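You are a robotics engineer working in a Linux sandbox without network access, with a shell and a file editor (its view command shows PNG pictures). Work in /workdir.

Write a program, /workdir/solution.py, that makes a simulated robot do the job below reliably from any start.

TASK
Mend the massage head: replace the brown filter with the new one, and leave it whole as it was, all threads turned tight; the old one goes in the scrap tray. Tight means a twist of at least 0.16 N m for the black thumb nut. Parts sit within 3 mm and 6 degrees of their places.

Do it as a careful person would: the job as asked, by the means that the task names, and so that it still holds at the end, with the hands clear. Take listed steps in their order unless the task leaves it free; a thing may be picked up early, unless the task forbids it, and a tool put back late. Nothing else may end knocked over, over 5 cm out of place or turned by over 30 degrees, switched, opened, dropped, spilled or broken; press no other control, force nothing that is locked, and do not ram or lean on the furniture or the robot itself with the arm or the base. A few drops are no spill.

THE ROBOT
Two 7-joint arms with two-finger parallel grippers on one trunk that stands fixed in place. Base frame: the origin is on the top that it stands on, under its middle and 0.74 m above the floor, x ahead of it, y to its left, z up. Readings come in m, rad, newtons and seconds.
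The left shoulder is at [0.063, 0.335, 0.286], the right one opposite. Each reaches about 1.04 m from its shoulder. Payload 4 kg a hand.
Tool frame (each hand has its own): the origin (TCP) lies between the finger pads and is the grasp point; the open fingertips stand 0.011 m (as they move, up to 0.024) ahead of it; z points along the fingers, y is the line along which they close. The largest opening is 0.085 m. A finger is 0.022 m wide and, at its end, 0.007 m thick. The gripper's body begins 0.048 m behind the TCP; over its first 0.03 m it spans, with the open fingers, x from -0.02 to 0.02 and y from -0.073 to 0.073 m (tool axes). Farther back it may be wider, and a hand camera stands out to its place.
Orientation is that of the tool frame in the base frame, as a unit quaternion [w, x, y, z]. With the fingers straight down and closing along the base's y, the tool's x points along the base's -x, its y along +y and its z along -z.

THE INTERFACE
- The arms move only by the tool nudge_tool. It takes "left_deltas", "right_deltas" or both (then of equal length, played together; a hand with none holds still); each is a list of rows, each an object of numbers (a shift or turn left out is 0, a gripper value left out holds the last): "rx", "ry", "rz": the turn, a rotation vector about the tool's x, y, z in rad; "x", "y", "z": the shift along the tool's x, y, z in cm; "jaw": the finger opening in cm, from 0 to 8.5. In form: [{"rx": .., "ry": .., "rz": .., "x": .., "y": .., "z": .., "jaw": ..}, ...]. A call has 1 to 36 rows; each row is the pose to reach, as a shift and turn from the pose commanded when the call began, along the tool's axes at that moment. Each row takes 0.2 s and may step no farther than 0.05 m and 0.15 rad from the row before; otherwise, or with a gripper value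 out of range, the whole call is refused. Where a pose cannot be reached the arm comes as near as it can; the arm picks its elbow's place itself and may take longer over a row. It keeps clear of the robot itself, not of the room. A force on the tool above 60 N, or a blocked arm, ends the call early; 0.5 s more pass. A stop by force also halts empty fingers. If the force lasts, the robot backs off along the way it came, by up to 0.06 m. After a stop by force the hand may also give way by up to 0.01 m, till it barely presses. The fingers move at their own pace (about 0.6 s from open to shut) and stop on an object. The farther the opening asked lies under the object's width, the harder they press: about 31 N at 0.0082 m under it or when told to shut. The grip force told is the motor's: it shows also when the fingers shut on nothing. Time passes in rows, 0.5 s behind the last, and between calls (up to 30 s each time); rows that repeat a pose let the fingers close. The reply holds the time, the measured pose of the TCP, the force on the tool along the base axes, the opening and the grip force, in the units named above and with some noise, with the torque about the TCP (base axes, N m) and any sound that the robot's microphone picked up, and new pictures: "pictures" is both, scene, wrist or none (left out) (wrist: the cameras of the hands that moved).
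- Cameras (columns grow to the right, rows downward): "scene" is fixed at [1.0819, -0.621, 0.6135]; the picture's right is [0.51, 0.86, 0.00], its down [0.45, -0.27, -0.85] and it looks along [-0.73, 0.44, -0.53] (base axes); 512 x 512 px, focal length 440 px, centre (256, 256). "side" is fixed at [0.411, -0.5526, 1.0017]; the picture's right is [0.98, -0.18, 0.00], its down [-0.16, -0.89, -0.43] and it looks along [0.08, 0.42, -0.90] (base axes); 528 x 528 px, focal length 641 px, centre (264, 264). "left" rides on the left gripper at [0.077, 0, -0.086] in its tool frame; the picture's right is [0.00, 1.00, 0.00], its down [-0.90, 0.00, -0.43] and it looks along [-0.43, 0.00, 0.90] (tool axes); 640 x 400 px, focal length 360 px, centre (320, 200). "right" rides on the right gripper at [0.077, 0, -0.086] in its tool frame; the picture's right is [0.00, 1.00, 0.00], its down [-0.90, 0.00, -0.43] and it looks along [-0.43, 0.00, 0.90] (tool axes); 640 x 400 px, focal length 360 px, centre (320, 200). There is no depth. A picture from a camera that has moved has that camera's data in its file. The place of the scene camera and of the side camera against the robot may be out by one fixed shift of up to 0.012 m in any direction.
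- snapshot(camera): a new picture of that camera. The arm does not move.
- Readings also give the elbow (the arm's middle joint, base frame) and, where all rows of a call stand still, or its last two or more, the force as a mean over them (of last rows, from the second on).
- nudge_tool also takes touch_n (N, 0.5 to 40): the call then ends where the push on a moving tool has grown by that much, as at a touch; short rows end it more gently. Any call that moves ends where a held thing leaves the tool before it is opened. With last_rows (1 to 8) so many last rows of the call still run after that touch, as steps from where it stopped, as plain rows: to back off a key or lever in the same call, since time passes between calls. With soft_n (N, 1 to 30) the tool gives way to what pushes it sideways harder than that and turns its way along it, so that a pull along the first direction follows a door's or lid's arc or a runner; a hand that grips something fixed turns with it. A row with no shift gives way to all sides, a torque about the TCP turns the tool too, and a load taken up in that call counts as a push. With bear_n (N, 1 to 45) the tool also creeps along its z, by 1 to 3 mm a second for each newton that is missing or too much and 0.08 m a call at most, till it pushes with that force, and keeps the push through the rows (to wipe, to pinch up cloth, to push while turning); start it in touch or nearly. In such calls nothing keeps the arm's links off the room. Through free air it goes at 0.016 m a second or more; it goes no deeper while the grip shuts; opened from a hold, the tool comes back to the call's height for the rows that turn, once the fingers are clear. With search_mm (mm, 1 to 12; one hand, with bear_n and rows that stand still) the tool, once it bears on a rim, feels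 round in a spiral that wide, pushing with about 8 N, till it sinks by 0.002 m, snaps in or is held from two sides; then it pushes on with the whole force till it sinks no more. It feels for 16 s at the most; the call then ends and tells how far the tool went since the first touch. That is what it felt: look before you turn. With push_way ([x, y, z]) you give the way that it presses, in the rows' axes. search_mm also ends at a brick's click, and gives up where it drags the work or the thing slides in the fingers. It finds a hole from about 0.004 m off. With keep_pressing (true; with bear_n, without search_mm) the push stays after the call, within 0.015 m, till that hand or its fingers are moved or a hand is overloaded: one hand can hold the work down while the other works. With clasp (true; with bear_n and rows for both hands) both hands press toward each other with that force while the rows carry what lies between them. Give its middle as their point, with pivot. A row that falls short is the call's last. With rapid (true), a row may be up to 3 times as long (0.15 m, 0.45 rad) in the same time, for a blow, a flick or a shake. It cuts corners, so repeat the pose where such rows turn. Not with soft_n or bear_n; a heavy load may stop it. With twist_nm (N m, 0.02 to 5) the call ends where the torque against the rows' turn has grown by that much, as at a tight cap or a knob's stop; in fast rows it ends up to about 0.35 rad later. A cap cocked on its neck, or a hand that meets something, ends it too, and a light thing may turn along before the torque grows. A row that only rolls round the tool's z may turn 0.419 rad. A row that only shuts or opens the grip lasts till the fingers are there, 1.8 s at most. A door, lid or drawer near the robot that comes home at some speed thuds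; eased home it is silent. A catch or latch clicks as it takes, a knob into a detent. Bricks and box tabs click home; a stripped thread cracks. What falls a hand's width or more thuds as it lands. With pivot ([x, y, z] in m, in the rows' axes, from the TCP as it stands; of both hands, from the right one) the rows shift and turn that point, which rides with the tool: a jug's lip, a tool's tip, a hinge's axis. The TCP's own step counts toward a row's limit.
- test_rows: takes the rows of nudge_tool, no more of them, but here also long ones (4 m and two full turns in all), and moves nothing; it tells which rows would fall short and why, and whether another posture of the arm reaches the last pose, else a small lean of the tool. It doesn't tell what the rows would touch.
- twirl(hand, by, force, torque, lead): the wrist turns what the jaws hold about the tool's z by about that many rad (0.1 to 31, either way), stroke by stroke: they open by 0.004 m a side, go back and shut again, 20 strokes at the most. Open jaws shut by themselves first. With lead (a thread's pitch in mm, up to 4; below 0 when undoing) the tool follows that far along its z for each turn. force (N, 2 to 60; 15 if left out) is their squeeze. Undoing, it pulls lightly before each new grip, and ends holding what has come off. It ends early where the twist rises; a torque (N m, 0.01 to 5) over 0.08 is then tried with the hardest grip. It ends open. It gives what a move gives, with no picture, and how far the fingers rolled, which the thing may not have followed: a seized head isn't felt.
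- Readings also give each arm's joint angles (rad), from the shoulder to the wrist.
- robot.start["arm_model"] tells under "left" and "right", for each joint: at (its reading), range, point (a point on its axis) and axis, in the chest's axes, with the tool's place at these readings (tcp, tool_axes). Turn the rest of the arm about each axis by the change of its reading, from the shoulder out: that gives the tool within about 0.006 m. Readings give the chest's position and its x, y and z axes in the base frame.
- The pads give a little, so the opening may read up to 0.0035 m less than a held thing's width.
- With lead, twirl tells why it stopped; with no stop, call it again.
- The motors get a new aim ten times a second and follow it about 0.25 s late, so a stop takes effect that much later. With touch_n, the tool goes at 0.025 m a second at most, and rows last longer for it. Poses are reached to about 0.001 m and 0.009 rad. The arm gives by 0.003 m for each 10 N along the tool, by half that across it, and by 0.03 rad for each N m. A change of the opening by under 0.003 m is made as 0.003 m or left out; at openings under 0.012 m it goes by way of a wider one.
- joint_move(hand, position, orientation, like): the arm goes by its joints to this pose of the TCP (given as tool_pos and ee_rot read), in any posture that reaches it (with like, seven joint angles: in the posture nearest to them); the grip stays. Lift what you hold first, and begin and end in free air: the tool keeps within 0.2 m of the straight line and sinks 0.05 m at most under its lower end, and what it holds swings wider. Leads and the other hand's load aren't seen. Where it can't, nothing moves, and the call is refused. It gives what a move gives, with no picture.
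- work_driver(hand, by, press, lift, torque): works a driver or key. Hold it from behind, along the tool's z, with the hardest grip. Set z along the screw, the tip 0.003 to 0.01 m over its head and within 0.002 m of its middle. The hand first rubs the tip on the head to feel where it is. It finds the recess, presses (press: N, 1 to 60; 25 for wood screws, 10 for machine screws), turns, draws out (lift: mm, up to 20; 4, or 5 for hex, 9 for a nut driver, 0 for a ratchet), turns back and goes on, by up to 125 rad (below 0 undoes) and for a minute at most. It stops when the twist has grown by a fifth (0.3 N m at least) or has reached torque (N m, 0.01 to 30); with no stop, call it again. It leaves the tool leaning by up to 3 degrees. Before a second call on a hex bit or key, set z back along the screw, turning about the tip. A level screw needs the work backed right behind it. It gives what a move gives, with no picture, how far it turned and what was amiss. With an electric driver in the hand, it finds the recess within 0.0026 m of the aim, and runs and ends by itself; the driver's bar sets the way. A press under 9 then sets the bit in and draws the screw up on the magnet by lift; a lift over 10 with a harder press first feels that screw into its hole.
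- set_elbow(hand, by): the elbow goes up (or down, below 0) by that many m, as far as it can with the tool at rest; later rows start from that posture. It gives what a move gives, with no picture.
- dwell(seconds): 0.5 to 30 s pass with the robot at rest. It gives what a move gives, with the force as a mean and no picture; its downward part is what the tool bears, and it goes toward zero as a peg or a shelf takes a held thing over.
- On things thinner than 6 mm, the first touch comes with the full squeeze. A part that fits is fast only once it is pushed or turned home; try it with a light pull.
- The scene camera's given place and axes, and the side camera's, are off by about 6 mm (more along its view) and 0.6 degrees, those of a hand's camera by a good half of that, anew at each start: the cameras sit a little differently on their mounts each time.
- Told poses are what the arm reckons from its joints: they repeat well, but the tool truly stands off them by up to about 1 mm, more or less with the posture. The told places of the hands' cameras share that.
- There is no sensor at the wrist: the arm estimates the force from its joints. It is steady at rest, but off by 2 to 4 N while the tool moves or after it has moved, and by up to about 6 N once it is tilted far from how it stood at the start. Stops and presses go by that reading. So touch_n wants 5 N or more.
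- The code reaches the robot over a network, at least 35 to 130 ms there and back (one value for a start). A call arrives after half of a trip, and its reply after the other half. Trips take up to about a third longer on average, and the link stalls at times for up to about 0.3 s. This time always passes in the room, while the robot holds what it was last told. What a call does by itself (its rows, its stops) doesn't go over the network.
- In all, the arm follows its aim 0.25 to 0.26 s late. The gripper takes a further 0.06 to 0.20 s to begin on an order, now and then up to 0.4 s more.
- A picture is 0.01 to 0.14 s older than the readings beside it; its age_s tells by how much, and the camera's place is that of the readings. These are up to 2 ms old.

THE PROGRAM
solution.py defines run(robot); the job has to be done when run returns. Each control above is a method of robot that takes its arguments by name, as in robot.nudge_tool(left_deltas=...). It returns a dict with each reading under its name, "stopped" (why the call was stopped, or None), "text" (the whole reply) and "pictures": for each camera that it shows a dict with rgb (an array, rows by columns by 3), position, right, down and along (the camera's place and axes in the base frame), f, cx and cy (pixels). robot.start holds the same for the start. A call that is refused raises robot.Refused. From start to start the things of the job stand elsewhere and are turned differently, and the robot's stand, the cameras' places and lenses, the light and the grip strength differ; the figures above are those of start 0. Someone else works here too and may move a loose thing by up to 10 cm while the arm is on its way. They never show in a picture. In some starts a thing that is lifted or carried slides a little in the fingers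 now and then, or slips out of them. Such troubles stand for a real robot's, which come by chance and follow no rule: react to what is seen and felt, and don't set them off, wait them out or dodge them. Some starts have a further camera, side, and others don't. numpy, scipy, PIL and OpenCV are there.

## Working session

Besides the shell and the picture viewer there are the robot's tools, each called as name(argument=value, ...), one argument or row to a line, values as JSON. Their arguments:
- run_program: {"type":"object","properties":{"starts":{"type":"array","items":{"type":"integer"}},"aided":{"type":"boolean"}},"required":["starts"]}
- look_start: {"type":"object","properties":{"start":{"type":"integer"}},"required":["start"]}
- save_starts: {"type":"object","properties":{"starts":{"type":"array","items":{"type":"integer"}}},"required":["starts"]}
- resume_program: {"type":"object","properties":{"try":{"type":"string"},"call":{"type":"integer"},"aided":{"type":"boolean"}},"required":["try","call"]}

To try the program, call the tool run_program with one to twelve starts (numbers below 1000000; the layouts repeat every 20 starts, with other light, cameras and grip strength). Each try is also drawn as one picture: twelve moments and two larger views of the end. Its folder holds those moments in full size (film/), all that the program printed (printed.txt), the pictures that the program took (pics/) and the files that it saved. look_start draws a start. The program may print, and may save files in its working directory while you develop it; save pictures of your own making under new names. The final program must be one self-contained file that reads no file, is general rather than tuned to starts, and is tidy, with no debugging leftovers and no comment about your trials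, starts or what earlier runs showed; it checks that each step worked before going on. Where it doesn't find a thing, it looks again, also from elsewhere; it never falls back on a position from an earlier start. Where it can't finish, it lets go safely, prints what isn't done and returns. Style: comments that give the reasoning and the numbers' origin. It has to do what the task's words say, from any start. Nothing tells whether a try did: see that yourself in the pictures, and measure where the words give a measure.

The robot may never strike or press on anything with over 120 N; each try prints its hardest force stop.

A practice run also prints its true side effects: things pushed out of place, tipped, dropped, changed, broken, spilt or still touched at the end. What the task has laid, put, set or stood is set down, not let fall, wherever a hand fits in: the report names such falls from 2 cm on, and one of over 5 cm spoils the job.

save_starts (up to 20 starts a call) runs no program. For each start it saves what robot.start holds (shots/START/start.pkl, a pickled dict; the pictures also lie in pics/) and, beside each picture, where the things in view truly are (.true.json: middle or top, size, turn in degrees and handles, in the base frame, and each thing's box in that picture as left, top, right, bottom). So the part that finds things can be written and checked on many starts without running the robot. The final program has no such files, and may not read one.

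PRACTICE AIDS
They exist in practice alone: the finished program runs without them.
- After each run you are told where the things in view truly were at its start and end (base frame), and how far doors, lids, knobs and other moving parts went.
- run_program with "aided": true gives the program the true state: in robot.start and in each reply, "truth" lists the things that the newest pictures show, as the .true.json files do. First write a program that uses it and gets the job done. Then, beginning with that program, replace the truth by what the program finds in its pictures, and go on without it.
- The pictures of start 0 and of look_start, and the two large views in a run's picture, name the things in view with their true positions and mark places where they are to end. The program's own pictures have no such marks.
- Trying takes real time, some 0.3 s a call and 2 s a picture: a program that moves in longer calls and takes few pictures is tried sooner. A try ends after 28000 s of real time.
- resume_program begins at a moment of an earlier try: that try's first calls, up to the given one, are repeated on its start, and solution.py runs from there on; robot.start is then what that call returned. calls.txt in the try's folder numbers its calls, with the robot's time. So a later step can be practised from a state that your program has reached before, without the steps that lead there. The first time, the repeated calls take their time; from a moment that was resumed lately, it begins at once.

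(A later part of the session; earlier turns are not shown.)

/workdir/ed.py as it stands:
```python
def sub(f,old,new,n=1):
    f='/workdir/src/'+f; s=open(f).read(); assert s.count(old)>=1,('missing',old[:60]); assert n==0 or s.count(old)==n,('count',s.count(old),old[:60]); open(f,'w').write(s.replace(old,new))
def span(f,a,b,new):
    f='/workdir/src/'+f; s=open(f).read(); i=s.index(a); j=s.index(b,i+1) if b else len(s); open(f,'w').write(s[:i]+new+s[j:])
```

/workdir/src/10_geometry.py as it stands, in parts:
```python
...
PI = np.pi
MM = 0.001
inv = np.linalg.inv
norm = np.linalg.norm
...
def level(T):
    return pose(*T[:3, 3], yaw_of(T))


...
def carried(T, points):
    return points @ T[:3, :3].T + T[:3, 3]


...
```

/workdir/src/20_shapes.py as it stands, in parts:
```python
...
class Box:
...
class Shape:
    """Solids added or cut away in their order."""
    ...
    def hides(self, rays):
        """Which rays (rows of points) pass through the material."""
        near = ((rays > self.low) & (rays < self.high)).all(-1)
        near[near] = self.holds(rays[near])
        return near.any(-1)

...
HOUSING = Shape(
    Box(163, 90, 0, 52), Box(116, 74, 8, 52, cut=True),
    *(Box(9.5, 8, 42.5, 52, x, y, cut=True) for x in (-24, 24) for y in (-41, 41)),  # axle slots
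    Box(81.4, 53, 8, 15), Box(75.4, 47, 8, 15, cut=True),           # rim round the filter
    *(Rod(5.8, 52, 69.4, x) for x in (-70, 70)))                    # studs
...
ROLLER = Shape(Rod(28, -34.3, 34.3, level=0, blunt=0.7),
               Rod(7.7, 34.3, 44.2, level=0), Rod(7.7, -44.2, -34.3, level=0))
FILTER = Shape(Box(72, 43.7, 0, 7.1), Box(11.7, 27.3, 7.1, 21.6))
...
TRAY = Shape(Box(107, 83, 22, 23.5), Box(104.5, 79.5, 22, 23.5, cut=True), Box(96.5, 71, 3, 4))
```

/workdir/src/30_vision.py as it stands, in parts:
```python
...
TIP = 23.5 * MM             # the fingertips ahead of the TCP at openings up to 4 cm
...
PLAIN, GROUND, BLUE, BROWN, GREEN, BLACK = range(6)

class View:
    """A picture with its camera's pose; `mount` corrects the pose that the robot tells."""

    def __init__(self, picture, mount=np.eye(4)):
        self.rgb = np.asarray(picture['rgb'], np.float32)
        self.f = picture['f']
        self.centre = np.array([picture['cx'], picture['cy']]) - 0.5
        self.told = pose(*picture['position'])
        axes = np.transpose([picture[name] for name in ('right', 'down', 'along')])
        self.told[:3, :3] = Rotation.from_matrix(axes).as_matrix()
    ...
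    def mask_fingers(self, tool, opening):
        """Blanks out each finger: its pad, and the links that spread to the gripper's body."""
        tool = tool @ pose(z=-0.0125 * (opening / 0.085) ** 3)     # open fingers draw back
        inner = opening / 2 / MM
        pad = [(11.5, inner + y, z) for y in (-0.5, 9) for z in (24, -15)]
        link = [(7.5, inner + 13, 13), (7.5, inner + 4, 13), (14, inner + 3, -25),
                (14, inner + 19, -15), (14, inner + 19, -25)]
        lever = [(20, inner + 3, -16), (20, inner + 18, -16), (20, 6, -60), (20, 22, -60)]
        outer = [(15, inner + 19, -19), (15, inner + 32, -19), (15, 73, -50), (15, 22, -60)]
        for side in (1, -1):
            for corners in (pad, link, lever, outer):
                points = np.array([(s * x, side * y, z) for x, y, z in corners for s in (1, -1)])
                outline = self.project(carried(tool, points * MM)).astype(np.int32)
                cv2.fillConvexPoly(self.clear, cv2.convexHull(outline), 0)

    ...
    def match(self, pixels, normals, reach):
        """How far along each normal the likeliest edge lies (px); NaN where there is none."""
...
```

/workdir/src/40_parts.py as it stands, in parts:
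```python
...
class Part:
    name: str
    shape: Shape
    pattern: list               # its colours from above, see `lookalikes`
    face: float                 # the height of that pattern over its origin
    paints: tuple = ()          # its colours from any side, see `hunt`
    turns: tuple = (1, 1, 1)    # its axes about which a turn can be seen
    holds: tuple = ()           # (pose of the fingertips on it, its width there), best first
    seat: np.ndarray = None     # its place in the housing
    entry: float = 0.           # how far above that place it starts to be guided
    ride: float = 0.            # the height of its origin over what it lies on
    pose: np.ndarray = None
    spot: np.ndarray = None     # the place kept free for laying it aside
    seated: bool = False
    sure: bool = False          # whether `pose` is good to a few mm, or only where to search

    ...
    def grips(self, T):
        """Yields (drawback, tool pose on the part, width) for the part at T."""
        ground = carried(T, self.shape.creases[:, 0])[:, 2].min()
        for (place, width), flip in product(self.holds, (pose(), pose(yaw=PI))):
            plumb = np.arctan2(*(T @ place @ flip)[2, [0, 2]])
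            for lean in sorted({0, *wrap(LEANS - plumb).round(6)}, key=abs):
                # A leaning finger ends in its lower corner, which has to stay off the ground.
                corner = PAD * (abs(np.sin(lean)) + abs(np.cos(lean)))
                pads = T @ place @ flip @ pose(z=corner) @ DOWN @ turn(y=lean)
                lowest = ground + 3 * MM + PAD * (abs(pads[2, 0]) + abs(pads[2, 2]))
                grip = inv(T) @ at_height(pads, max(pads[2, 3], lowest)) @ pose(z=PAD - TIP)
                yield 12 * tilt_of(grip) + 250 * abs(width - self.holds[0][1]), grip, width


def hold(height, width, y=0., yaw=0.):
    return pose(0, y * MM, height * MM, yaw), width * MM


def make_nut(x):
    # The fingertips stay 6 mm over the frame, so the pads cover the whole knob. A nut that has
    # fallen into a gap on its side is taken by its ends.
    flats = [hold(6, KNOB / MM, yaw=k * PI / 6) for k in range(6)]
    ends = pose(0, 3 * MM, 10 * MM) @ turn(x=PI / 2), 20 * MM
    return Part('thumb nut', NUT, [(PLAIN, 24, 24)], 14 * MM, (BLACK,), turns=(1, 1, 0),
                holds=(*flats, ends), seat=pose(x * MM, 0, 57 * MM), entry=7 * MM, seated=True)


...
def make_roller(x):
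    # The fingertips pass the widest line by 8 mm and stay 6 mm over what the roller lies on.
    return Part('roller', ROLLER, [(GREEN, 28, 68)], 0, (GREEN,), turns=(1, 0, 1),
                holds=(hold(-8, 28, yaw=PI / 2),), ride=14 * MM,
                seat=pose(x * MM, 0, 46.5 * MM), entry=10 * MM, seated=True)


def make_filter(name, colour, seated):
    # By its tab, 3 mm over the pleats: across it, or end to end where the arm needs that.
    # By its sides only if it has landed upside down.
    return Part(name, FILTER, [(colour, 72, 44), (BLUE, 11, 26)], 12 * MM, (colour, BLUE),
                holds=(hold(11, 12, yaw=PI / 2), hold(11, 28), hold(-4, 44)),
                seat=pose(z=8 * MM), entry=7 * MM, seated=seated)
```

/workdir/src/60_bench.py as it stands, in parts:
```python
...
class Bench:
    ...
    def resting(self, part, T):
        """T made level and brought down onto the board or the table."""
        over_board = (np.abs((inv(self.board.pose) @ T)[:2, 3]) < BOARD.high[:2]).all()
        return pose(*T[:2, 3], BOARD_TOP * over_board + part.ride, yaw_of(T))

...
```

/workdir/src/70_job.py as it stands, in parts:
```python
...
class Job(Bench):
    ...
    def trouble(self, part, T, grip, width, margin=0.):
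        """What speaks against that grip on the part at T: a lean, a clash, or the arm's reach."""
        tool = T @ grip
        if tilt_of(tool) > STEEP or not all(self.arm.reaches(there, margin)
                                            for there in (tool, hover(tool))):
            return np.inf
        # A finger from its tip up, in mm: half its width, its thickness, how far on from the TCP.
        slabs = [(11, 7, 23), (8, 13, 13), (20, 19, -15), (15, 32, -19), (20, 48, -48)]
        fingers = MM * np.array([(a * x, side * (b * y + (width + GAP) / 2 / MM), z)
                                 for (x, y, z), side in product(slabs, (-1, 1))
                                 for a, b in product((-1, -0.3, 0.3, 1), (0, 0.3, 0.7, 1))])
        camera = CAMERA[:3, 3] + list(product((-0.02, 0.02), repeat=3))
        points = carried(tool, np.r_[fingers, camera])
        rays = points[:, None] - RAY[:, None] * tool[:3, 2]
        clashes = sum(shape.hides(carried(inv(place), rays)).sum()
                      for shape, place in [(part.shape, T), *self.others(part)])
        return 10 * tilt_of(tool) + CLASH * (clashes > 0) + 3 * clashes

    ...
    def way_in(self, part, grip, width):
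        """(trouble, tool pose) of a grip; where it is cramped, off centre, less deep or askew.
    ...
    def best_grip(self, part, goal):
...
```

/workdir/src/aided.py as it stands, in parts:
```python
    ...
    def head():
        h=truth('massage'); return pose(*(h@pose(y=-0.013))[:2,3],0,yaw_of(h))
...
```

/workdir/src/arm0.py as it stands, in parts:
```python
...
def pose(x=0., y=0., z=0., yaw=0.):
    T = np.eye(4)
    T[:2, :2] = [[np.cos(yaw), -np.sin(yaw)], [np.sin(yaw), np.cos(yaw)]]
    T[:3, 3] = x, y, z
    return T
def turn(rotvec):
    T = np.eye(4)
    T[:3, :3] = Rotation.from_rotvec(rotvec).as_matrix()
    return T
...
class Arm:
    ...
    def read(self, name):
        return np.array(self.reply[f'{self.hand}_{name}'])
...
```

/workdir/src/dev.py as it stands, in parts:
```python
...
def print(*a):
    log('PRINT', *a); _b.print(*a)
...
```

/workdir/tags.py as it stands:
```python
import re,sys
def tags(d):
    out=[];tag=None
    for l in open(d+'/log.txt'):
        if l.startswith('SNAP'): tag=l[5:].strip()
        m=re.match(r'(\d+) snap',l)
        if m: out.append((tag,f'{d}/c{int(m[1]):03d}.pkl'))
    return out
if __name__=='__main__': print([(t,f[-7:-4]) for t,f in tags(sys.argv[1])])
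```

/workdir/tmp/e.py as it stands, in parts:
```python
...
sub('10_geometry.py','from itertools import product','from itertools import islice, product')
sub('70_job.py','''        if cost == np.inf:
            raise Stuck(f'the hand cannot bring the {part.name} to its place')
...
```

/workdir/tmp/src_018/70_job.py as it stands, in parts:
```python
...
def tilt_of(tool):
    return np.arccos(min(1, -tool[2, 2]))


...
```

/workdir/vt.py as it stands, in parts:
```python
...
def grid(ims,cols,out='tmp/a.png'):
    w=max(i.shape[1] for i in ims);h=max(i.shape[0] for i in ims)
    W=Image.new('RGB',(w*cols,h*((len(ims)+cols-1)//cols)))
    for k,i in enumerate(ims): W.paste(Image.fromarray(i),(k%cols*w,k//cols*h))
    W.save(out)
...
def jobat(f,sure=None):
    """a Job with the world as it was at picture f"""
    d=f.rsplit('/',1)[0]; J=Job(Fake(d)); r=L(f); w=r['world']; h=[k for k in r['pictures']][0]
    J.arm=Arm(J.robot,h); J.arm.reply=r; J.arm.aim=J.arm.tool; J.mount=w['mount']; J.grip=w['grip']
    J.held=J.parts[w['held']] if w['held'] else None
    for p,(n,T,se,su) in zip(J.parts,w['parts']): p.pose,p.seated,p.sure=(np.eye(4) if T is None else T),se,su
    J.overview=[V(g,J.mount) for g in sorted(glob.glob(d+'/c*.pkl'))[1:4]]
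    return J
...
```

run_program(
  starts=[112,113,114,115,116,118,119,124,129,133,138,139],
)

```text
start 112: the program ran to its end; ended at 841 s after 364 calls; force stops 0; side effects: none; picture: runs/036_start112/film.png
truly, at the start (base frame, m): massage head middle [0.421, -0.239, 0.043], turned -11.0 degrees; new filter middle [0.197, -0.168, 0.019], turned -76.0 degrees; green roller middle [0.395, -0.248, 0.055], turned -11.0 degrees; green roller middle [0.442, -0.257, 0.055], turned -11.0 degrees; grey sealing frame middle [0.419, -0.252, 0.069], turned -11.0 degrees; black thumb nut middle [0.35, -0.239, 0.075], turned -11.0 degrees; black thumb nut middle [0.487, -0.266, 0.075], turned -11.0 degrees; brown filter middle [0.419, -0.252, 0.027], turned -11.0 degrees; scrap tray top [0.632, -0.206, 0.012], turned -3.0 degrees; service board middle [0.441, -0.242, 0.004], turned -3.0 degrees; scrap tray middle [0.632, -0.206, 0.019], turned -3.0 degrees; service leaflet middle [0.495, 0.283, 0.133], turned 5.0 degrees
truly, at the end (base frame, m): massage head middle [0.421, -0.24, 0.043], turned -12.0 degrees; new filter middle [0.419, -0.252, 0.027], turned -12.0 degrees; green roller middle [0.395, -0.248, 0.054], turned -13.0 degrees; green roller middle [0.441, -0.258, 0.054], turned -13.0 degrees; grey sealing frame middle [0.417, -0.253, 0.069], turned -12.0 degrees; black thumb nut middle [0.35, -0.237, 0.075], turned 117.0 degrees; black thumb nut middle [0.486, -0.267, 0.075], turned 125.0 degrees; brown filter middle [0.634, -0.207, 0.023], turned 178.0 degrees; scrap tray top [0.633, -0.206, 0.012], turned -3.0 degrees; service board middle [0.441, -0.242, 0.004], turned -3.0 degrees; scrap tray middle [0.633, -0.206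, 0.019], turned -3.0 degrees; service leaflet middle [0.495, 0.283, 0.133], turned 5.0 degrees
Done: the new filter is in, both nuts are tight and the old filter is in the tray.

start 113: the program ran to its end; ended at 820 s after 352 calls; force stops 0; side effects: none; picture: runs/036_start113/film.png
truly, at the start (base frame, m): massage head middle [0.386, 0.141, 0.043], turned 38.0 degrees; new filter middle [0.281, -0.006, 0.019], turned -70.0 degrees; green roller middle [0.375, 0.116, 0.055], turned 38.0 degrees; green roller middle [0.413, 0.146, 0.055], turned 38.0 degrees; grey sealing frame middle [0.394, 0.131, 0.069], turned 38.0 degrees; black thumb nut middle [0.339, 0.087, 0.075], turned 38.0 degrees; black thumb nut middle [0.449, 0.174, 0.075], turned 38.0 degrees; brown filter middle [0.394, 0.131, 0.027], turned 38.0 degrees; scrap tray top [0.525, 0.291, 0.012], turned 37.0 degrees; scrap tray middle [0.525, 0.291, 0.019], turned 37.0 degrees; service board middle [0.4, 0.141, 0.004], turned 37.0 degrees
truly, at the end (base frame, m): massage head middle [0.386, 0.143, 0.043], turned 36.0 degrees; new filter middle [0.393, 0.133, 0.027], turned -144.0 degrees; green roller middle [0.374, 0.119, 0.054], turned 36.0 degrees; green roller middle [0.412, 0.147, 0.054], turned 36.0 degrees; grey sealing frame middle [0.393, 0.132, 0.069], turned 36.0 degrees; black thumb nut middle [0.336, 0.092, 0.075], turned 113.0 degrees; black thumb nut middle [0.45, 0.174, 0.075], turned 135.0 degrees; brown filter middle [0.524, 0.292, 0.023], turned 36.0 degrees; scrap tray top [0.524, 0.293, 0.012], turned 35.0 degrees; service board middle [0.4, 0.141, 0.004], turned 37.0 degrees; scrap tray middle [0.524, 0.293, 0.019], turned 35.0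 degrees
Done: the new filter is in, both nuts are tight and the old filter is in the tray.

start 114: the program ran to its end; ended at 791 s after 333 calls; force stops 0; side effects: none; picture: runs/036_start114/film.png
truly, at the start (base frame, m): massage head middle [0.267, -0.1, 0.043], turned 79.0 degrees; new filter middle [0.236, -0.289, 0.019], turned 125.0 degrees; green roller middle [0.275, -0.126, 0.055], turned 79.0 degrees; green roller middle [0.284, -0.079, 0.055], turned 79.0 degrees; grey sealing frame middle [0.28, -0.103, 0.069], turned 79.0 degrees; black thumb nut middle [0.267, -0.172, 0.075], turned 79.0 degrees; black thumb nut middle [0.293, -0.034, 0.075], turned 79.0 degrees; brown filter middle [0.28, -0.103, 0.027], turned 79.0 degrees; scrap tray top [0.216, 0.066, 0.012], turned 89.0 degrees; scrap tray middle [0.216, 0.066, 0.019], turned 89.0 degrees; service board middle [0.257, -0.125, 0.004], turned 89.0 degrees
truly, at the end (base frame, m): massage head middle [0.268, -0.101, 0.043], turned 79.0 degrees; new filter middle [0.28, -0.104, 0.027], turned -101.0 degrees; green roller middle [0.276, -0.127, 0.054], turned 79.0 degrees; green roller middle [0.286, -0.08, 0.054], turned 79.0 degrees; grey sealing frame middle [0.281, -0.104, 0.069], turned 79.0 degrees; black thumb nut middle [0.268, -0.172, 0.075], turned 177.0 degrees; black thumb nut middle [0.294, -0.035, 0.075], turned -150.0 degrees; brown filter middle [0.218, 0.066, 0.023], turned 89.0 degrees; scrap tray top [0.217, 0.066, 0.012], turned 89.0 degrees; service board middle [0.257, -0.125, 0.004], turned 89.0 degrees; scrap tray middle [0.217, 0.066, 0.019], turned 89.0 degrees
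Done: the new filter is in, both nuts are tight and the old filter is in the tray.

start 115: the program ran to its end; ended at 845 s after 342 calls; force stops 0; side effects: none; picture: runs/036_start115/film.png
truly, at the start (base frame, m): massage head middle [0.264, -0.152, 0.043], turned 95.0 degrees; new filter middle [0.252, -0.299, 0.019], turned -25.0 degrees; green roller middle [0.279, -0.175, 0.055], turned 95.0 degrees; green roller middle [0.274, -0.127, 0.055], turned 95.0 degrees; grey sealing frame middle [0.277, -0.151, 0.069], turned 95.0 degrees; black thumb nut middle [0.283, -0.22, 0.075], turned 95.0 degrees; black thumb nut middle [0.27, -0.081, 0.075], turned 95.0 degrees; brown filter middle [0.277, -0.151, 0.027], turned 95.0 degrees; scrap tray top [0.217, 0.043, 0.012], turned 90.0 degrees; service board middle [0.262, -0.147, 0.004], turned 90.0 degrees; scrap tray middle [0.217, 0.043, 0.019], turned 90.0 degrees
truly, at the end (base frame, m): massage head middle [0.266, -0.153, 0.043], turned 96.0 degrees; new filter middle [0.278, -0.151, 0.027], turned -84.0 degrees; green roller middle [0.281, -0.176, 0.054], turned 96.0 degrees; green roller middle [0.276, -0.128, 0.054], turned 96.0 degrees; grey sealing frame middle [0.279, -0.152, 0.069], turned 96.0 degrees; black thumb nut middle [0.286, -0.221, 0.075], turned -98.0 degrees; black thumb nut middle [0.271, -0.082, 0.075], turned -155.0 degrees; brown filter middle [0.217, 0.043, 0.023], turned 89.0 degrees; scrap tray top [0.215, 0.043, 0.012], turned 89.0 degrees; service board middle [0.262, -0.147, 0.004], turned 90.0 degrees; scrap tray middle [0.215, 0.043, 0.019], turned 89.0 degrees
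Done: the new filter is in, both nuts are tight and the old filter is in the tray.

start 116: the program ran to its end; ended at 838 s after 365 calls; force stops 0; side effects: none; picture: runs/036_start116/film.png
truly, at the start (base frame, m): massage head middle [0.51, -0.235, 0.043], turned -9.0 degrees; new filter middle [0.359, -0.228, 0.019], turned -52.0 degrees; green roller middle [0.485, -0.244, 0.055], turned -9.0 degrees; green roller middle [0.532, -0.251, 0.055], turned -9.0 degrees; grey sealing frame middle [0.508, -0.248, 0.069], turned -9.0 degrees; black thumb nut middle [0.439, -0.237, 0.075], turned -9.0 degrees; black thumb nut middle [0.578, -0.258, 0.075], turned -9.0 degrees; brown filter middle [0.508, -0.248, 0.027], turned -9.0 degrees; scrap tray top [0.717, -0.175, 0.012], turned 4.0 degrees; service leaflet middle [0.529, 0.268, 0.133], turned 6.0 degrees; service board middle [0.531, -0.234, 0.004], turned 4.0 degrees
truly, at the end (base frame, m): massage head middle [0.509, -0.234, 0.043], turned -9.0 degrees; new filter middle [0.506, -0.247, 0.027], turned -9.0 degrees; green roller middle [0.483, -0.243, 0.054], turned -9.0 degrees; green roller middle [0.53, -0.25, 0.054], turned 171.0 degrees; grey sealing frame middle [0.506, -0.247, 0.069], turned -9.0 degrees; black thumb nut middle [0.437, -0.236, 0.075], turned 66.0 degrees; black thumb nut middle [0.576, -0.258, 0.075], turned 164.0 degrees; brown filter middle [0.716, -0.174, 0.023], turned -175.0 degrees; scrap tray top [0.717, -0.175, 0.012], turned 4.0 degrees; service board middle [0.531, -0.234, 0.004], turned 4.0 degrees; scrap tray middle [0.717, -0.175, 0.019], turned 4.0 degrees; service leaflet middle [0.529, 0.268, 0.133], turned 6.0 degrees
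Setback: the thumb nut has not come loose.
Setback: stopped in row 4 (right hand): the held thing left the tool; the commanded pose is now the measured one.
Done: the new filter is in, both nuts are tight and the old filter is in the tray.

start 118: the program ran to its end; ended at 912 s after 395 calls; force stops 0; side effects: none; picture: runs/036_start118/film.png
truly, at the start (base frame, m): massage head middle [0.581, -0.212, 0.043], turned -6.0 degrees; new filter middle [0.337, -0.155, 0.019], turned -24.0 degrees; green roller middle [0.555, -0.223, 0.055], turned -6.0 degrees; green roller middle [0.603, -0.227, 0.055], turned -6.0 degrees; grey sealing frame middle [0.579, -0.225, 0.069], turned -6.0 degrees; black thumb nut middle [0.51, -0.218, 0.075], turned -6.0 degrees; black thumb nut middle [0.649, -0.232, 0.075], turned -6.0 degrees; brown filter middle [0.579, -0.225, 0.027], turned -6.0 degrees; scrap tray top [0.757, -0.163, 0.012], turned -1.0 degrees; service leaflet middle [0.491, 0.285, 0.133], turned 0.0 degrees; service board middle [0.566, -0.204, 0.004], turned -1.0 degrees
truly, at the end (base frame, m): massage head middle [0.58, -0.213, 0.043], turned -6.0 degrees; new filter middle [0.579, -0.227, 0.027], turned 174.0 degrees; green roller middle [0.555, -0.224, 0.054], turned 174.0 degrees; green roller middle [0.602, -0.229, 0.054], turned -6.0 degrees; grey sealing frame middle [0.578, -0.226, 0.069], turned -6.0 degrees; black thumb nut middle [0.509, -0.219, 0.075], turned 166.0 degrees; black thumb nut middle [0.648, -0.233, 0.075], turned 125.0 degrees; brown filter middle [0.758, -0.165, 0.023], turned 179.0 degrees; scrap tray top [0.758, -0.163, 0.012], turned -1.0 degrees; service board middle [0.567, -0.204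, 0.004], turned -1.0 degrees; scrap tray middle [0.758, -0.163, 0.019], turned -1.0 degrees; service leaflet middle [0.491, 0.285, 0.133], turned 0.0 degrees
Setback: the fingers missed the roller.
Done: the new filter is in, both nuts are tight and the old filter is in the tray.

start 119: the program ran to its end; ended at 875 s after 364 calls; force stops 0; side effects: none; picture: runs/036_start119/film.png
truly, at the start (base frame, m): massage head middle [0.469, -0.226, 0.043], turned -2.0 degrees; new filter middle [0.31, -0.217, 0.019], turned -93.0 degrees; green roller middle [0.444, -0.238, 0.055], turned -2.0 degrees; green roller middle [0.492, -0.24, 0.055], turned -2.0 degrees; grey sealing frame middle [0.468, -0.239, 0.069], turned -2.0 degrees; black thumb nut middle [0.398, -0.237, 0.075], turned -2.0 degrees; black thumb nut middle [0.538, -0.242, 0.075], turned -2.0 degrees; brown filter middle [0.468, -0.239, 0.027], turned -2.0 degrees; scrap tray top [0.711, -0.199, 0.012], turned -6.0 degrees; service leaflet middle [0.444, 0.271, 0.133], turned 3.0 degrees; service board middle [0.517, -0.222, 0.004], turned -6.0 degrees
truly, at the end (base frame, m): massage head middle [0.47, -0.227, 0.043], turned -2.0 degrees; new filter middle [0.47, -0.24, 0.027], turned -2.0 degrees; green roller middle [0.445, -0.238, 0.054], turned -2.0 degrees; green roller middle [0.493, -0.241, 0.054], turned -2.0 degrees; grey sealing frame middle [0.469, -0.24, 0.069], turned -2.0 degrees; black thumb nut middle [0.399, -0.237, 0.075], turned 103.0 degrees; black thumb nut middle [0.539, -0.243, 0.075], turned 164.0 degrees; brown filter middle [0.711, -0.196, 0.023], turned -7.0 degrees; scrap tray top [0.712, -0.198, 0.012], turned -7.0 degrees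; service board middle [0.518, -0.222, 0.004], turned -7.0 degrees; service leaflet middle [0.444, 0.271, 0.133], turned 3.0 degrees; scrap tray middle [0.712, -0.198, 0.019], turned -7.0 degrees
Done: the new filter is in, both nuts are tight and the old filter is in the tray.

start 124: the program ran to its end; ended at 945 s after 410 calls; force stops 0; side effects: none; picture: runs/036_start124/film.png
truly, at the start (base frame, m): massage head middle [0.261, -0.1, 0.043], turned 83.0 degrees; new filter middle [0.172, -0.337, 0.019], turned 90.0 degrees; green roller middle [0.271, -0.125, 0.055], turned 83.0 degrees; green roller middle [0.277, -0.077, 0.055], turned 83.0 degrees; grey sealing frame middle [0.274, -0.101, 0.069], turned 83.0 degrees; black thumb nut middle [0.265, -0.171, 0.075], turned 83.0 degrees; black thumb nut middle [0.283, -0.032, 0.075], turned 83.0 degrees; brown filter middle [0.274, -0.101, 0.027], turned 83.0 degrees; scrap tray top [0.195, 0.09, 0.012], turned 90.0 degrees; service board middle [0.24, -0.1, 0.004], turned 90.0 degrees; scrap tray middle [0.195, 0.09, 0.019], turned 90.0 degrees
truly, at the end (base frame, m): massage head middle [0.26, -0.098, 0.043], turned 83.0 degrees; new filter middle [0.274, -0.1, 0.027], turned 83.0 degrees; green roller middle [0.27, -0.123, 0.054], turned 83.0 degrees; green roller middle [0.276, -0.076, 0.054], turned 83.0 degrees; grey sealing frame middle [0.273, -0.1, 0.069], turned 83.0 degrees; black thumb nut middle [0.264, -0.169, 0.075], turned -170.0 degrees; black thumb nut middle [0.282, -0.03, 0.075], turned -141.0 degrees; brown filter middle [0.196, 0.089, 0.023], turned 90.0 degrees; scrap tray top [0.196, 0.09, 0.012], turned 90.0 degrees; service board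 middle [0.24, -0.1, 0.004], turned 90.0 degrees; scrap tray middle [0.196, 0.09, 0.019], turned 90.0 degrees
Setback: the thumb nut has not come loose.
Done: the new filter is in, both nuts are tight and the old filter is in the tray.

start 129: the program ran to its end; ended at 750 s after 328 calls; force stops 0; side effects: none; picture: runs/036_start129/film.png
truly, at the start (base frame, m): massage head middle [0.288, -0.114, 0.043], turned 85.0 degrees; new filter middle [0.266, -0.264, 0.019], turned -124.0 degrees; green roller middle [0.299, -0.139, 0.055], turned 85.0 degrees; green roller middle [0.303, -0.091, 0.055], turned 85.0 degrees; grey sealing frame middle [0.301, -0.115, 0.069], turned 85.0 degrees; black thumb nut middle [0.295, -0.185, 0.075], turned 85.0 degrees; black thumb nut middle [0.307, -0.045, 0.075], turned 85.0 degrees; brown filter middle [0.301, -0.115, 0.027], turned 85.0 degrees; scrap tray top [0.222, 0.046, 0.012], turned 89.0 degrees; scrap tray middle [0.222, 0.046, 0.019], turned 89.0 degrees; service board middle [0.264, -0.145, 0.004], turned 89.0 degrees
truly, at the end (base frame, m): massage head middle [0.288, -0.114, 0.043], turned 85.0 degrees; new filter middle [0.301, -0.116, 0.027], turned 86.0 degrees; green roller middle [0.298, -0.139, 0.054], turned 86.0 degrees; green roller middle [0.285, 0.021, 0.022], turned 165.0 degrees; grey sealing frame middle [0.091, -0.151, 0.009], turned 89.0 degrees; black thumb nut middle [0.349, -0.232, 0.018], turned -146.0 degrees; black thumb nut middle [0.221, -0.045, 0.018], turned -116.0 degrees; brown filter middle [0.224, 0.045, 0.023], turned 90.0 degrees; scrap tray top [0.221, 0.046, 0.012], turned 89.0 degrees; scrap tray middle [0.221, 0.046, 0.019],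 turned 89.0 degrees; service board middle [0.264, -0.145, 0.004], turned 89.0 degrees
Setback: the fingers missed the roller.
Setback: the fingers missed the roller.
Setback: the fingers missed the roller.
Setback: the fingers missed the roller.
Setback: the fingers missed the roller.
Setback: the fingers missed the roller.
Setback: the fingers missed the roller.
Setback: the fingers missed the roller.
Stopped: the fingers missed the roller. Not done: put back roller 2, put back the frame, screw nut 1 on tight, screw nut 2 on tight, check the result.

start 133: the program ran to its end; ended at 855 s after 378 calls; force stops 0; side effects: none; picture: runs/036_start133/film.png
truly, at the start (base frame, m): massage head middle [0.386, 0.141, 0.043], turned 38.0 degrees; new filter middle [0.281, -0.006, 0.019], turned -70.0 degrees; green roller middle [0.375, 0.116, 0.055], turned 38.0 degrees; green roller middle [0.413, 0.146, 0.055], turned 38.0 degrees; grey sealing frame middle [0.394, 0.131, 0.069], turned 38.0 degrees; black thumb nut middle [0.339, 0.087, 0.075], turned 38.0 degrees; black thumb nut middle [0.449, 0.174, 0.075], turned 38.0 degrees; brown filter middle [0.394, 0.131, 0.027], turned 38.0 degrees; scrap tray top [0.525, 0.291, 0.012], turned 37.0 degrees; scrap tray middle [0.525, 0.291, 0.019], turned 37.0 degrees; service board middle [0.4, 0.141, 0.004], turned 37.0 degrees
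truly, at the end (base frame, m): massage head middle [0.387, 0.141, 0.043], turned 38.0 degrees; new filter middle [0.395, 0.13, 0.027], turned -142.0 degrees; green roller middle [0.376, 0.116, 0.054], turned 38.0 degrees; green roller middle [0.414, 0.144, 0.054], turned 38.0 degrees; grey sealing frame middle [0.395, 0.131, 0.069], turned 38.0 degrees; black thumb nut middle [0.34, 0.087, 0.075], turned 114.0 degrees; black thumb nut middle [0.45, 0.174, 0.075], turned 138.0 degrees; brown filter middle [0.525, 0.291, 0.023], turned 36.0 degrees; scrap tray top [0.524, 0.293, 0.012], turned 36.0 degrees; service board middle [0.4, 0.141, 0.004], turned 37.0 degrees; scrap tray middle [0.524, 0.293, 0.019], turned 36.0 degrees
Done: the new filter is in, both nuts are tight and the old filter is in the tray.

start 138: the program ran to its end; ended at 853 s after 356 calls; force stops 0; side effects: none; picture: runs/036_start138/film.png
truly, at the start (base frame, m): massage head middle [0.581, -0.212, 0.043], turned -6.0 degrees; new filter middle [0.337, -0.155, 0.019], turned -24.0 degrees; green roller middle [0.555, -0.223, 0.055], turned -6.0 degrees; green roller middle [0.603, -0.227, 0.055], turned -6.0 degrees; grey sealing frame middle [0.579, -0.225, 0.069], turned -6.0 degrees; black thumb nut middle [0.51, -0.218, 0.075], turned -6.0 degrees; black thumb nut middle [0.649, -0.232, 0.075], turned -6.0 degrees; brown filter middle [0.579, -0.225, 0.027], turned -6.0 degrees; scrap tray top [0.757, -0.163, 0.012], turned -1.0 degrees; service leaflet middle [0.491, 0.285, 0.133], turned 0.0 degrees; service board middle [0.566, -0.204, 0.004], turned -1.0 degrees
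truly, at the end (base frame, m): massage head middle [0.577, -0.212, 0.043], turned -6.0 degrees; new filter middle [0.576, -0.226, 0.027], turned 174.0 degrees; green roller middle [0.553, -0.223, 0.054], turned -6.0 degrees; green roller middle [0.601, -0.228, 0.054], turned -6.0 degrees; grey sealing frame middle [0.576, -0.224, 0.069], turned -6.0 degrees; black thumb nut middle [0.507, -0.218, 0.075], turned 154.0 degrees; black thumb nut middle [0.646, -0.232, 0.075], turned 130.0 degrees; brown filter middle [0.757, -0.165, 0.023], turned 179.0 degrees; scrap tray top [0.757, -0.163, 0.012], turned -1.0 degrees; service board middle [0.566, -0.203, 0.004], turned -1.0 degrees; scrap tray middle [0.757, -0.163, 0.019], turned -1.0 degrees; service leaflet middle [0.491, 0.285, 0.133], turned 0.0 degrees
Done: the new filter is in, both nuts are tight and the old filter is in the tray.

start 139: the program ran to its end; ended at 858 s after 373 calls; force stops 0; side effects: none; picture: runs/036_start139/film.png
truly, at the start (base frame, m): massage head middle [0.469, -0.226, 0.043], turned -2.0 degrees; new filter middle [0.31, -0.217, 0.019], turned -93.0 degrees; green roller middle [0.444, -0.238, 0.055], turned -2.0 degrees; green roller middle [0.492, -0.24, 0.055], turned -2.0 degrees; grey sealing frame middle [0.468, -0.239, 0.069], turned -2.0 degrees; black thumb nut middle [0.398, -0.237, 0.075], turned -2.0 degrees; black thumb nut middle [0.538, -0.242, 0.075], turned -2.0 degrees; brown filter middle [0.468, -0.239, 0.027], turned -2.0 degrees; scrap tray top [0.711, -0.198, 0.012], turned -6.0 degrees; service leaflet middle [0.444, 0.272, 0.133], turned 3.0 degrees; service board middle [0.517, -0.222, 0.004], turned -6.0 degrees
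truly, at the end (base frame, m): massage head middle [0.468, -0.226, 0.043], turned -3.0 degrees; new filter middle [0.467, -0.238, 0.027], turned -3.0 degrees; green roller middle [0.443, -0.237, 0.054], turned -3.0 degrees; green roller middle [0.491, -0.241, 0.054], turned -3.0 degrees; grey sealing frame middle [0.467, -0.239, 0.069], turned -4.0 degrees; black thumb nut middle [0.397, -0.235, 0.075], turned 104.0 degrees; black thumb nut middle [0.537, -0.242, 0.075], turned 125.0 degrees; brown filter middle [0.712, -0.195, 0.023], turned -6.0 degrees; scrap tray top [0.712, -0.198, 0.012], turned -6.0 degrees; service board middle [0.518, -0.221, 0.004], turned -6.0 degrees; service leaflet middle [0.444, 0.272, 0.133], turned 3.0 degrees; scrap tray middle [0.712, -0.198, 0.019], turned -6.0 degrees
Done: the new filter is in, both nuts are tight and the old filter is in the tray.
```

View /workdir/runs/036_start129/film.png

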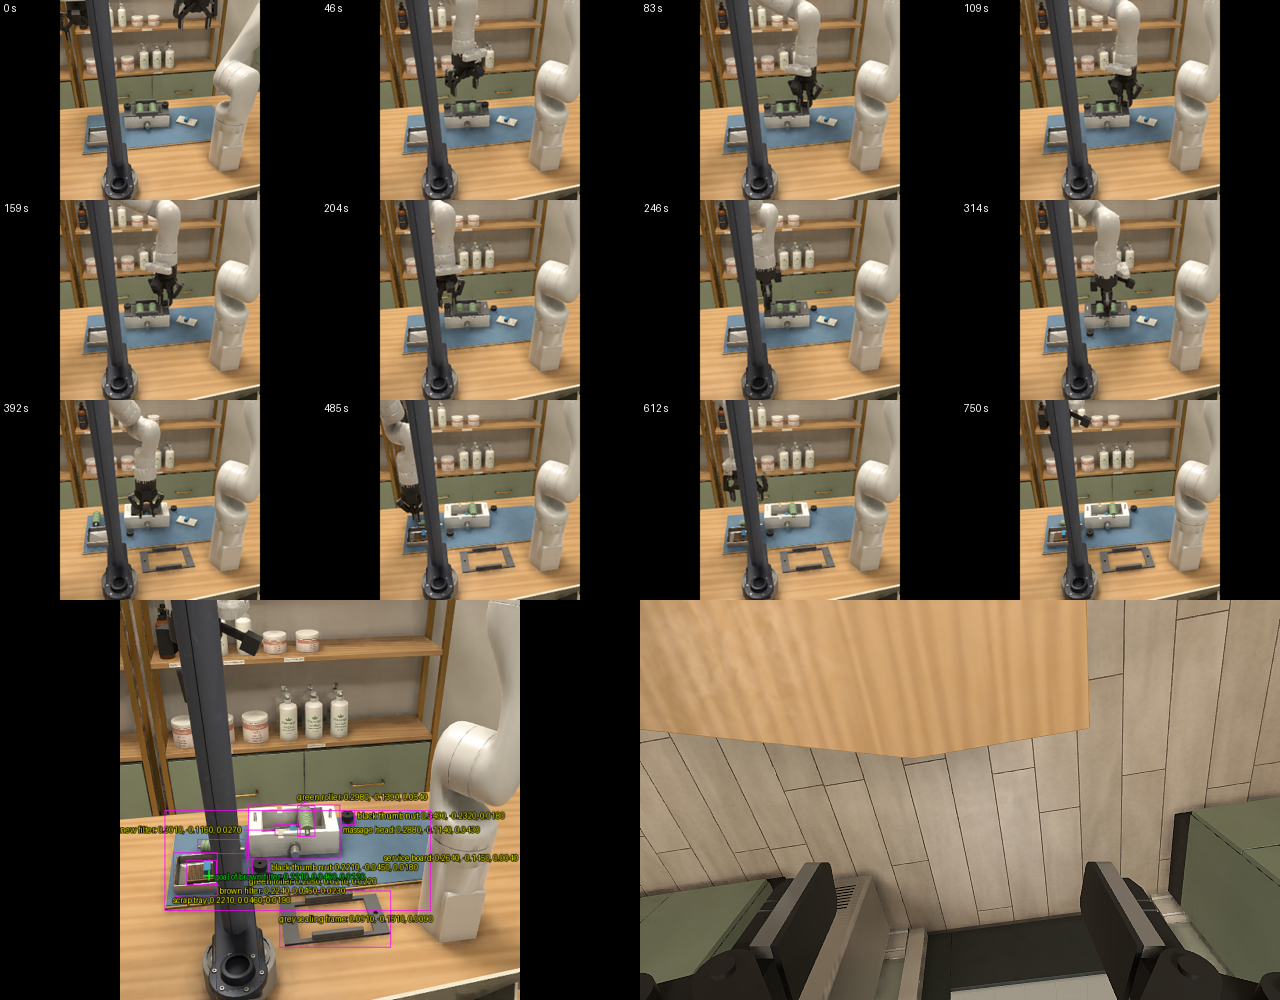

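```bash
cd /workdir && mkdir -p keep && cp -r runs/036_start129 keep/ && ls runs/036_start129/pics | grep png | tr '\n' ' '; awk '{printf "%s:%s%s ", $1,$2,($4=="snapshot"?"S":"")}' runs/036_start129/calls.txt | cut -c1750-
```

```text
000_left.png 000_right.png 000_scene.png 000_side.png 008_left.png 010_left.png 013_left.png 016_left.png 018_left.png 021_left.png 023_left.png 026_left.png 064_left.png 071_left.png 074_left.png 108_left.png 113_left.png 115_left.png 124_left.png 131_left.png 133_left.png 142_left.png 148_left.png 150_left.png 159_left.png 165_left.png 167_left.png 176_left.png 182_left.png 184_left.png 187_left.png 189_left.png 191_left.png 201_left.png 207_left.png 209_left.png 219_left.png 225_left.png 227_left.png 236_left.png 238_left.png 240_left.png 242_left.png 250_left.png 253_left.png 255_left.png 257_left.png 260_left.png 263_left.png 271_left.png 273_left.png 275_left.png 277_left.png 281_left.png 283_left.png 291_left.png 293_left.png 295_left.png 297_left.png 301_left.png 303_left.png 311_left.png 313_left.png 315_left.png 317_left.png 321_left.png 323_left.png 331_left.png 333_left.png 335_left.png 337_left.png 341_left.png 343_left.png 351_left.png 353_left.png 355_left.png 357_left.png 361_left.png 363_left.png 469.2 187:472.4 188:474.2 189:475.4 190:476.9 191:477.0S 192:479.7 193:479.8S 194:481.1 195:482.1 196:484.3 197:485.5 198:486.7 199:488.5 200:490.5 201:490.6S 202:492.8 203:492.9S 204:496.4 205:496.5S 206:500.3 207:500.4S 208:501.8 209:502.8 210:504.6 211:505.7 212:506.5 213:508.1 214:510.2 215:510.3S 216:512.3 217:512.4S 218:515.9 219:516.0S 220:521.5 221:521.6S 222:532.3 223:533.1 224:533.2S 225:540.5 226:540.7S 227:541.9 228:542.9 229:544.8 230:545.9 231:546.8 232:548.4 233:550.4 234:550.5S 235:552.5 236:552.6S 237:556.1 238:556.2S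 239:561.6 240:561.8S 241:572.3 242:573.1 243:573.2S 244:580.1 245:580.2S 246:581.6 247:582.7 248:584.6 249:585.7 250:586.5 251:588.1 252:590.2 253:590.3S 254:592.3 255:592.4S 256:595.9 257:596.0S 258:601.4 259:601.5S 260:612.1 261:612.9 262:613.0S 263:620.1 264:620.2S 265:621.5 266:622.5 267:624.3 268:625.4 269:626.2 270:627.8 271:629.9 272:630.0S 273:631.9 274:632.0S 275:635.5 276:635.6S 277:641.2 278:641.3S 279:651.8 280:652.6 281:652.7S 282:659.8 283:660.0S 284:661.3 285:662.3 286:664.1 287:665.2 288:666.0 289:667.6 290:669.8 291:669.9S 292:671.9 293:672.2S 294:675.8 295:675.9S 296:681.4 297:681.5S 298:692.0 299:692.8 300:692.9S 301:699.9 302:700.1S 303:701.3 304:702.4 305:704.2 306:705.4 307:706.2 308:707.8 309:710.0 310:710.1S 311:712.1 312:712.2S 313:715.7 314:715.9S 315:721.5 316:721.6S 317:732.2 318:733.0 319:733.1S 320:740.4 321:740.5S 322:741.8 323:742.9 324:744.9 325:746.0 326:746.8 327:748.4 328:750.0 
```

```bash
cd /workdir && cat > tmp/p.py <<'E'
from vt import *
d='keep/036_start129/pics/'
grid([np.array(Image.open(d+f'{n}_left.png').convert('RGB')) for n in(227,238,255,257)],2)
E
./py tmp/p.py; cat keep/036_start129/pics/255_left.json
```

```text
{"position": [0.3642, 0.0094, 0.2204], "right": [-0.1468, -0.9892, 0.0044], "down": [-0.89, 0.134, 0.4358], "along": [-0.4316, 0.06, -0.9001], "f": 360.2, "cx": 320.0, "cy": 200.0, "age_s": 0.035}
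```

View /workdir/tmp/a.png

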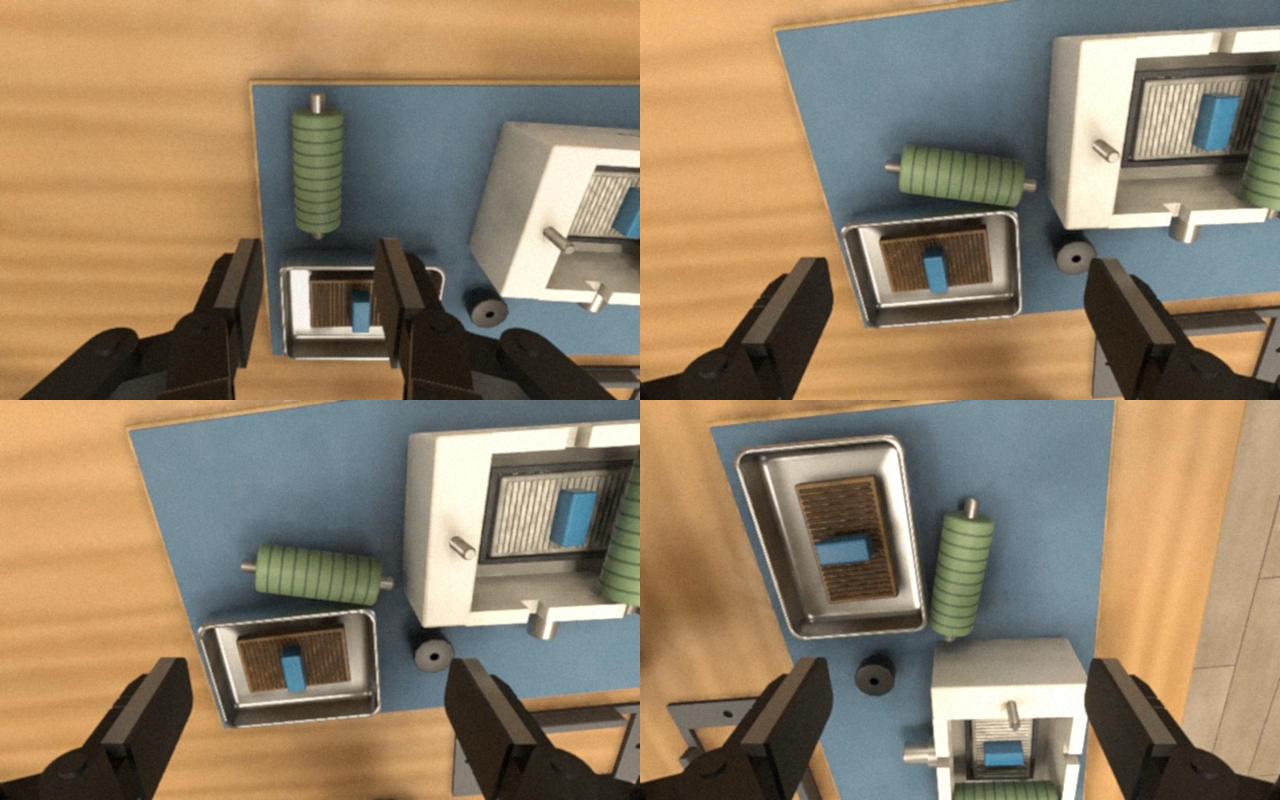

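```bash
cd /workdir && cat > tmp/e4.py <<'E'
from ed import *
s=open('/workdir/src/20_shapes.py').read()
s=s.rstrip('\n')+'''
# In the fingers' way there is more: the tray's sloping walls, and a spout on one side of the head.
OBSTACLES = {TRAY: Shape(Box(112, 87, 0, 23), Box(96, 71, 4, 23, cut=True)),
             HOUSING: Shape(Box(16, 142, 12, 28), *HOUSING.solids)}
'''
open('/workdir/src/20_shapes.py','w').write(s)
sub('30_vision.py','''class View:
''','''def drawn_back(opening):
    """How far the fingertips stay behind TIP, as the fingers swing out on their links."""
    return 12.5 * MM * (opening / 0.085) ** 3


class View:
''')
sub('30_vision.py',"tool = tool @ pose(z=-0.0125 * (opening / 0.085) ** 3)     # open fingers draw back","tool = tool @ pose(z=-drawn_back(opening))")
sub('40_parts.py',"# (pose of the fingertips on it, its width there), best first","# the ways to grip it, best first; see `hold`")
sub('40_parts.py',"for (place, width), flip in product","for (place, width, drawback), flip in product")
sub('40_parts.py',"yield 12 * tilt_of(grip) + 250 * abs(width - self.holds[0][1]), grip, width","yield drawback + 12 * tilt_of(grip), grip, width")
sub('40_parts.py','''def hold(height, width, y=0., yaw=0.):
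    return pose(0, y * MM, height * MM, yaw), width * MM
''','''def hold(height, width, y=0., yaw=0., drawback=0):
    """The fingertips' pose on a part, its width there, and a cost: 1 is as bad as 1 mm off."""
    return pose(0, y * MM, height * MM, yaw), width * MM, drawback
''')
sub('40_parts.py',"@ turn(x=PI / 2), 20 * MM\n","@ turn(x=PI / 2), 20 * MM, 1.5\n")
span('40_parts.py','    # The fingertips pass the widest line','def make_filter','''    # The fingertips pass the widest line by 8 mm and stay 6 mm over what the roller lies on.
    # Where it lies close beside something, it is taken near one end, or by both above the axle.
    across = [hold(-8, 28, y, PI / 2, abs(y) / 4) for y in (0, 24, -24)]
    ends = hold(5 - drawn_back(69 * MM) / MM, 69, drawback=10)
    return Part('roller', ROLLER, [(GREEN, 28, 68)], 0, (GREEN,), turns=(1, 0, 1),
                holds=(*across, ends), ride=14 * MM,
                seat=pose(x * MM, 0, 46.5 * MM), entry=10 * MM, seated=True)


''')
sub('40_parts.py','''    return Part(name, FILTER, [(colour, 72, 44), (BLUE, 11, 26)], 12 * MM, (colour, BLUE),
                holds=(hold(11, 12, yaw=PI / 2), hold(11, 28), hold(-4, 44)),
                seat=pose(z=8 * MM), entry=7 * MM, seated=seated)
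''','''    holds = hold(11, 12, yaw=PI / 2), hold(11, 28, drawback=4), hold(-4, 44, drawback=8)
    return Part(name, FILTER, [(colour, 72, 44), (BLUE, 11, 26)], 12 * MM, (colour, BLUE),
                holds=holds, seat=pose(z=8 * MM), entry=7 * MM, seated=seated)
''')
sub('70_job.py',"points = carried(tool, np.r_[fingers, camera])","points = carried(tool, np.r_[fingers - [0, 0, drawn_back(width)], camera])")
sub('70_job.py',"clashes = sum(shape.hides(","clashes = sum(OBSTACLES.get(shape, shape).hides(")
E
./py tmp/e4.py; cat > tmp/cov.py <<'E'
"""share of random moves (<=10 cm, any yaw, collision-free) that leave no clash-free grip"""
from vt import *
import re,collections
run=sys.argv[1]; rng=np.random.default_rng(1)
ls=open(f'runs/{run}/log.txt').read().split('\n'); snaps={}
cur=None;k=0
for l in ls:
    if l.startswith('>> seat'): cur=l[8:]; k+=1
    m=re.match(r'(\d+) snap',l)
    if m and cur: snaps.setdefault(cur,int(m[1])); cur=None
for name,n in snaps.items():
    J=jobat(f'runs/{run}/c{n:03d}.pkl'); p=[q for q in J.parts if q.name==name and not q.seated][0]; T0=p.pose; res=collections.Counter(); t=time.time(); worst=0
    while sum(res.values())<int(sys.argv[2]):
        a,r=rng.uniform(0,2*PI),rng.uniform(.03,.1)
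        T=J.resting(p,pose(T0[0,3]+r*np.cos(a),T0[1,3]+r*np.sin(a),0,rng.uniform(0,2*PI)))
        g=np.stack(np.meshgrid(np.linspace(-1,1,15),np.linspace(-1,1,15),[0]),-1).reshape(-1,3)*(p.shape.high+.001)
        if any((np.abs(carried(inv(level(q.pose))@T,g))[:,:2]<q.shape.high[:2]+.0015).all(1).any() for q in J.parts if q not in(p,J.board)): continue
        p.pose=T; t1=time.time()
        try:
            g,w=J.best_grip(p,J.housing.pose@p.seat); c=J.way_in(p,g,w)[0]
            res['CLASH%d'%min(3,(c-100)//25) if c>=100 else 'plain' if c<1 and tilt_of(g)<.1 and w==p.holds[0][1] and (name=='frame' or norm(g[:2,3])<.005) else 'w%d%s%s%s'%(w*1000,'L'*int(tilt_of(g)>.1),'o'*int(abs(g[1,3])>.02 and name=='roller'),'s'*int(c-10*tilt_of(g)>3))]+=1
        except Stuck: res['stuck']+=1
        worst=max(worst,time.time()-t1)
    print(run,name,dict(res),round(worst,1))
E
nproc; for r in 034_start85 034_start92 033_start89 033_start86; do ./py tmp/cov.py $r 150 & done; wait
```

```text
2
033_start86 new filter {'stuck': 9, 'w12L': 48, 'w28L': 44, 'plain': 48, 'w28': 1} 0.3
033_start86 roller {'plain': 99, 'w28s': 46, 'w28o': 4, 'w28os': 1} 1.9
033_start86 frame {'plain': 150} 0.8
033_start86 thumb nut {'w26Ls': 5, 'plain': 76, 'w26L': 63, 'CLASH1': 1, 'CLASH2': 1, 'w26s': 3, 'CLASH0': 1} 11.4
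034_start85 new filter {'plain': 105, 'w12L': 40, 'w28L': 5} 0.1
034_start85 roller {'w28o': 4, 'plain': 99, 'w28s': 17, 'w28os': 1, 'w28L': 11, 'w28Ls': 6, 'w69L': 6, 'w69': 6} 4.1
034_start85 frame {'plain': 150} 1.1
034_start85 thumb nut {'plain': 119, 'w26s': 25, 'w26Ls': 1, 'w26L': 5} 9.0
033_start89 new filter {'w28L': 5, 'plain': 129, 'w12L': 14, 'w28': 2} 0.1
033_start89 roller {'w28s': 58, 'plain': 54, 'w69': 17, 'w28o': 17, 'w69s': 1, 'w28L': 2, 'w28os': 1} 5.7
033_start89 frame {'plain': 97, 'w8L': 40, 'stuck': 12, 'w8Ls': 1} 0.3
033_start89 thumb nut {'plain': 128, 'w26L': 13, 'w26s': 4, 'w26Ls': 3, 'CLASH1': 1, 'CLASH0': 1} 8.3
034_start92 new filter {'w28L': 38, 'plain': 52, 'w12L': 60} 0.3
034_start92 roller {'w69': 6, 'w28s': 74, 'plain': 56, 'w28o': 13, 'w28os': 1} 4.2
034_start92 frame {'plain': 150} 2.0
034_start92 thumb nut {'plain': 122, 'w26s': 25, 'w26Ls': 2, 'CLASH0': 1} 10.1
```

```bash
cd /workdir && sed -e 's/^        except Stuck/            if name=="roller" and c>3:\n                tool=T@g; who=[]\n                for q in J.parts:\n                    if q is not p:\n                        su=[r.sure for r in J.parts]\n                        for r in J.parts: r.sure=r is q\n                        if J.trouble(p,T,g,w)>99: who.append((q.name,P(inv(q.pose)@T)[[0,1,2,5]].round()))\n                        for r,s_ in zip(J.parts,su): r.sure=s_\n                print(round(c),who)\n        except Stuck/' tmp/cov.py > tmp/cov2.py; ./py tmp/cov2.py 034_start92 20 | head -14
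```

```text
034_start92 new filter {'w28L': 4, 'plain': 7, 'w12L': 9} 0.1
4 [('thumb nut', array([42.,  8., 14., 13.]))]
4 [('thumb nut', array([ 43., -11.,  14., 150.]))]
4 [('board', array([ 74., 135.,  14.,  93.]))]
5 [('board', array([107., 111.,  14., 169.]))]
5 [('board', array([  83.,  120.,   14., -157.]))]
5 [('board', array([ 85., 122.,  14., -68.]))]
4 [('board', array([113., 136.,  14., 102.]))]
9 [('board', array([124., 111.,  14., 138.])), ('scrap tray', array([-65.,  70.,   6., 138.]))]
5 [('board', array([115., 114.,  14., 141.]))]
5 [('board', array([  91.,  110.,   14., -166.]))]
4 [('board', array([141., 136.,  14.,  59.]))]
5 [('board', array([136., 123.,  14., 144.]))]
034_start92 roller {'w28o': 2, 'w28s': 12, 'plain': 6} 1.4
```

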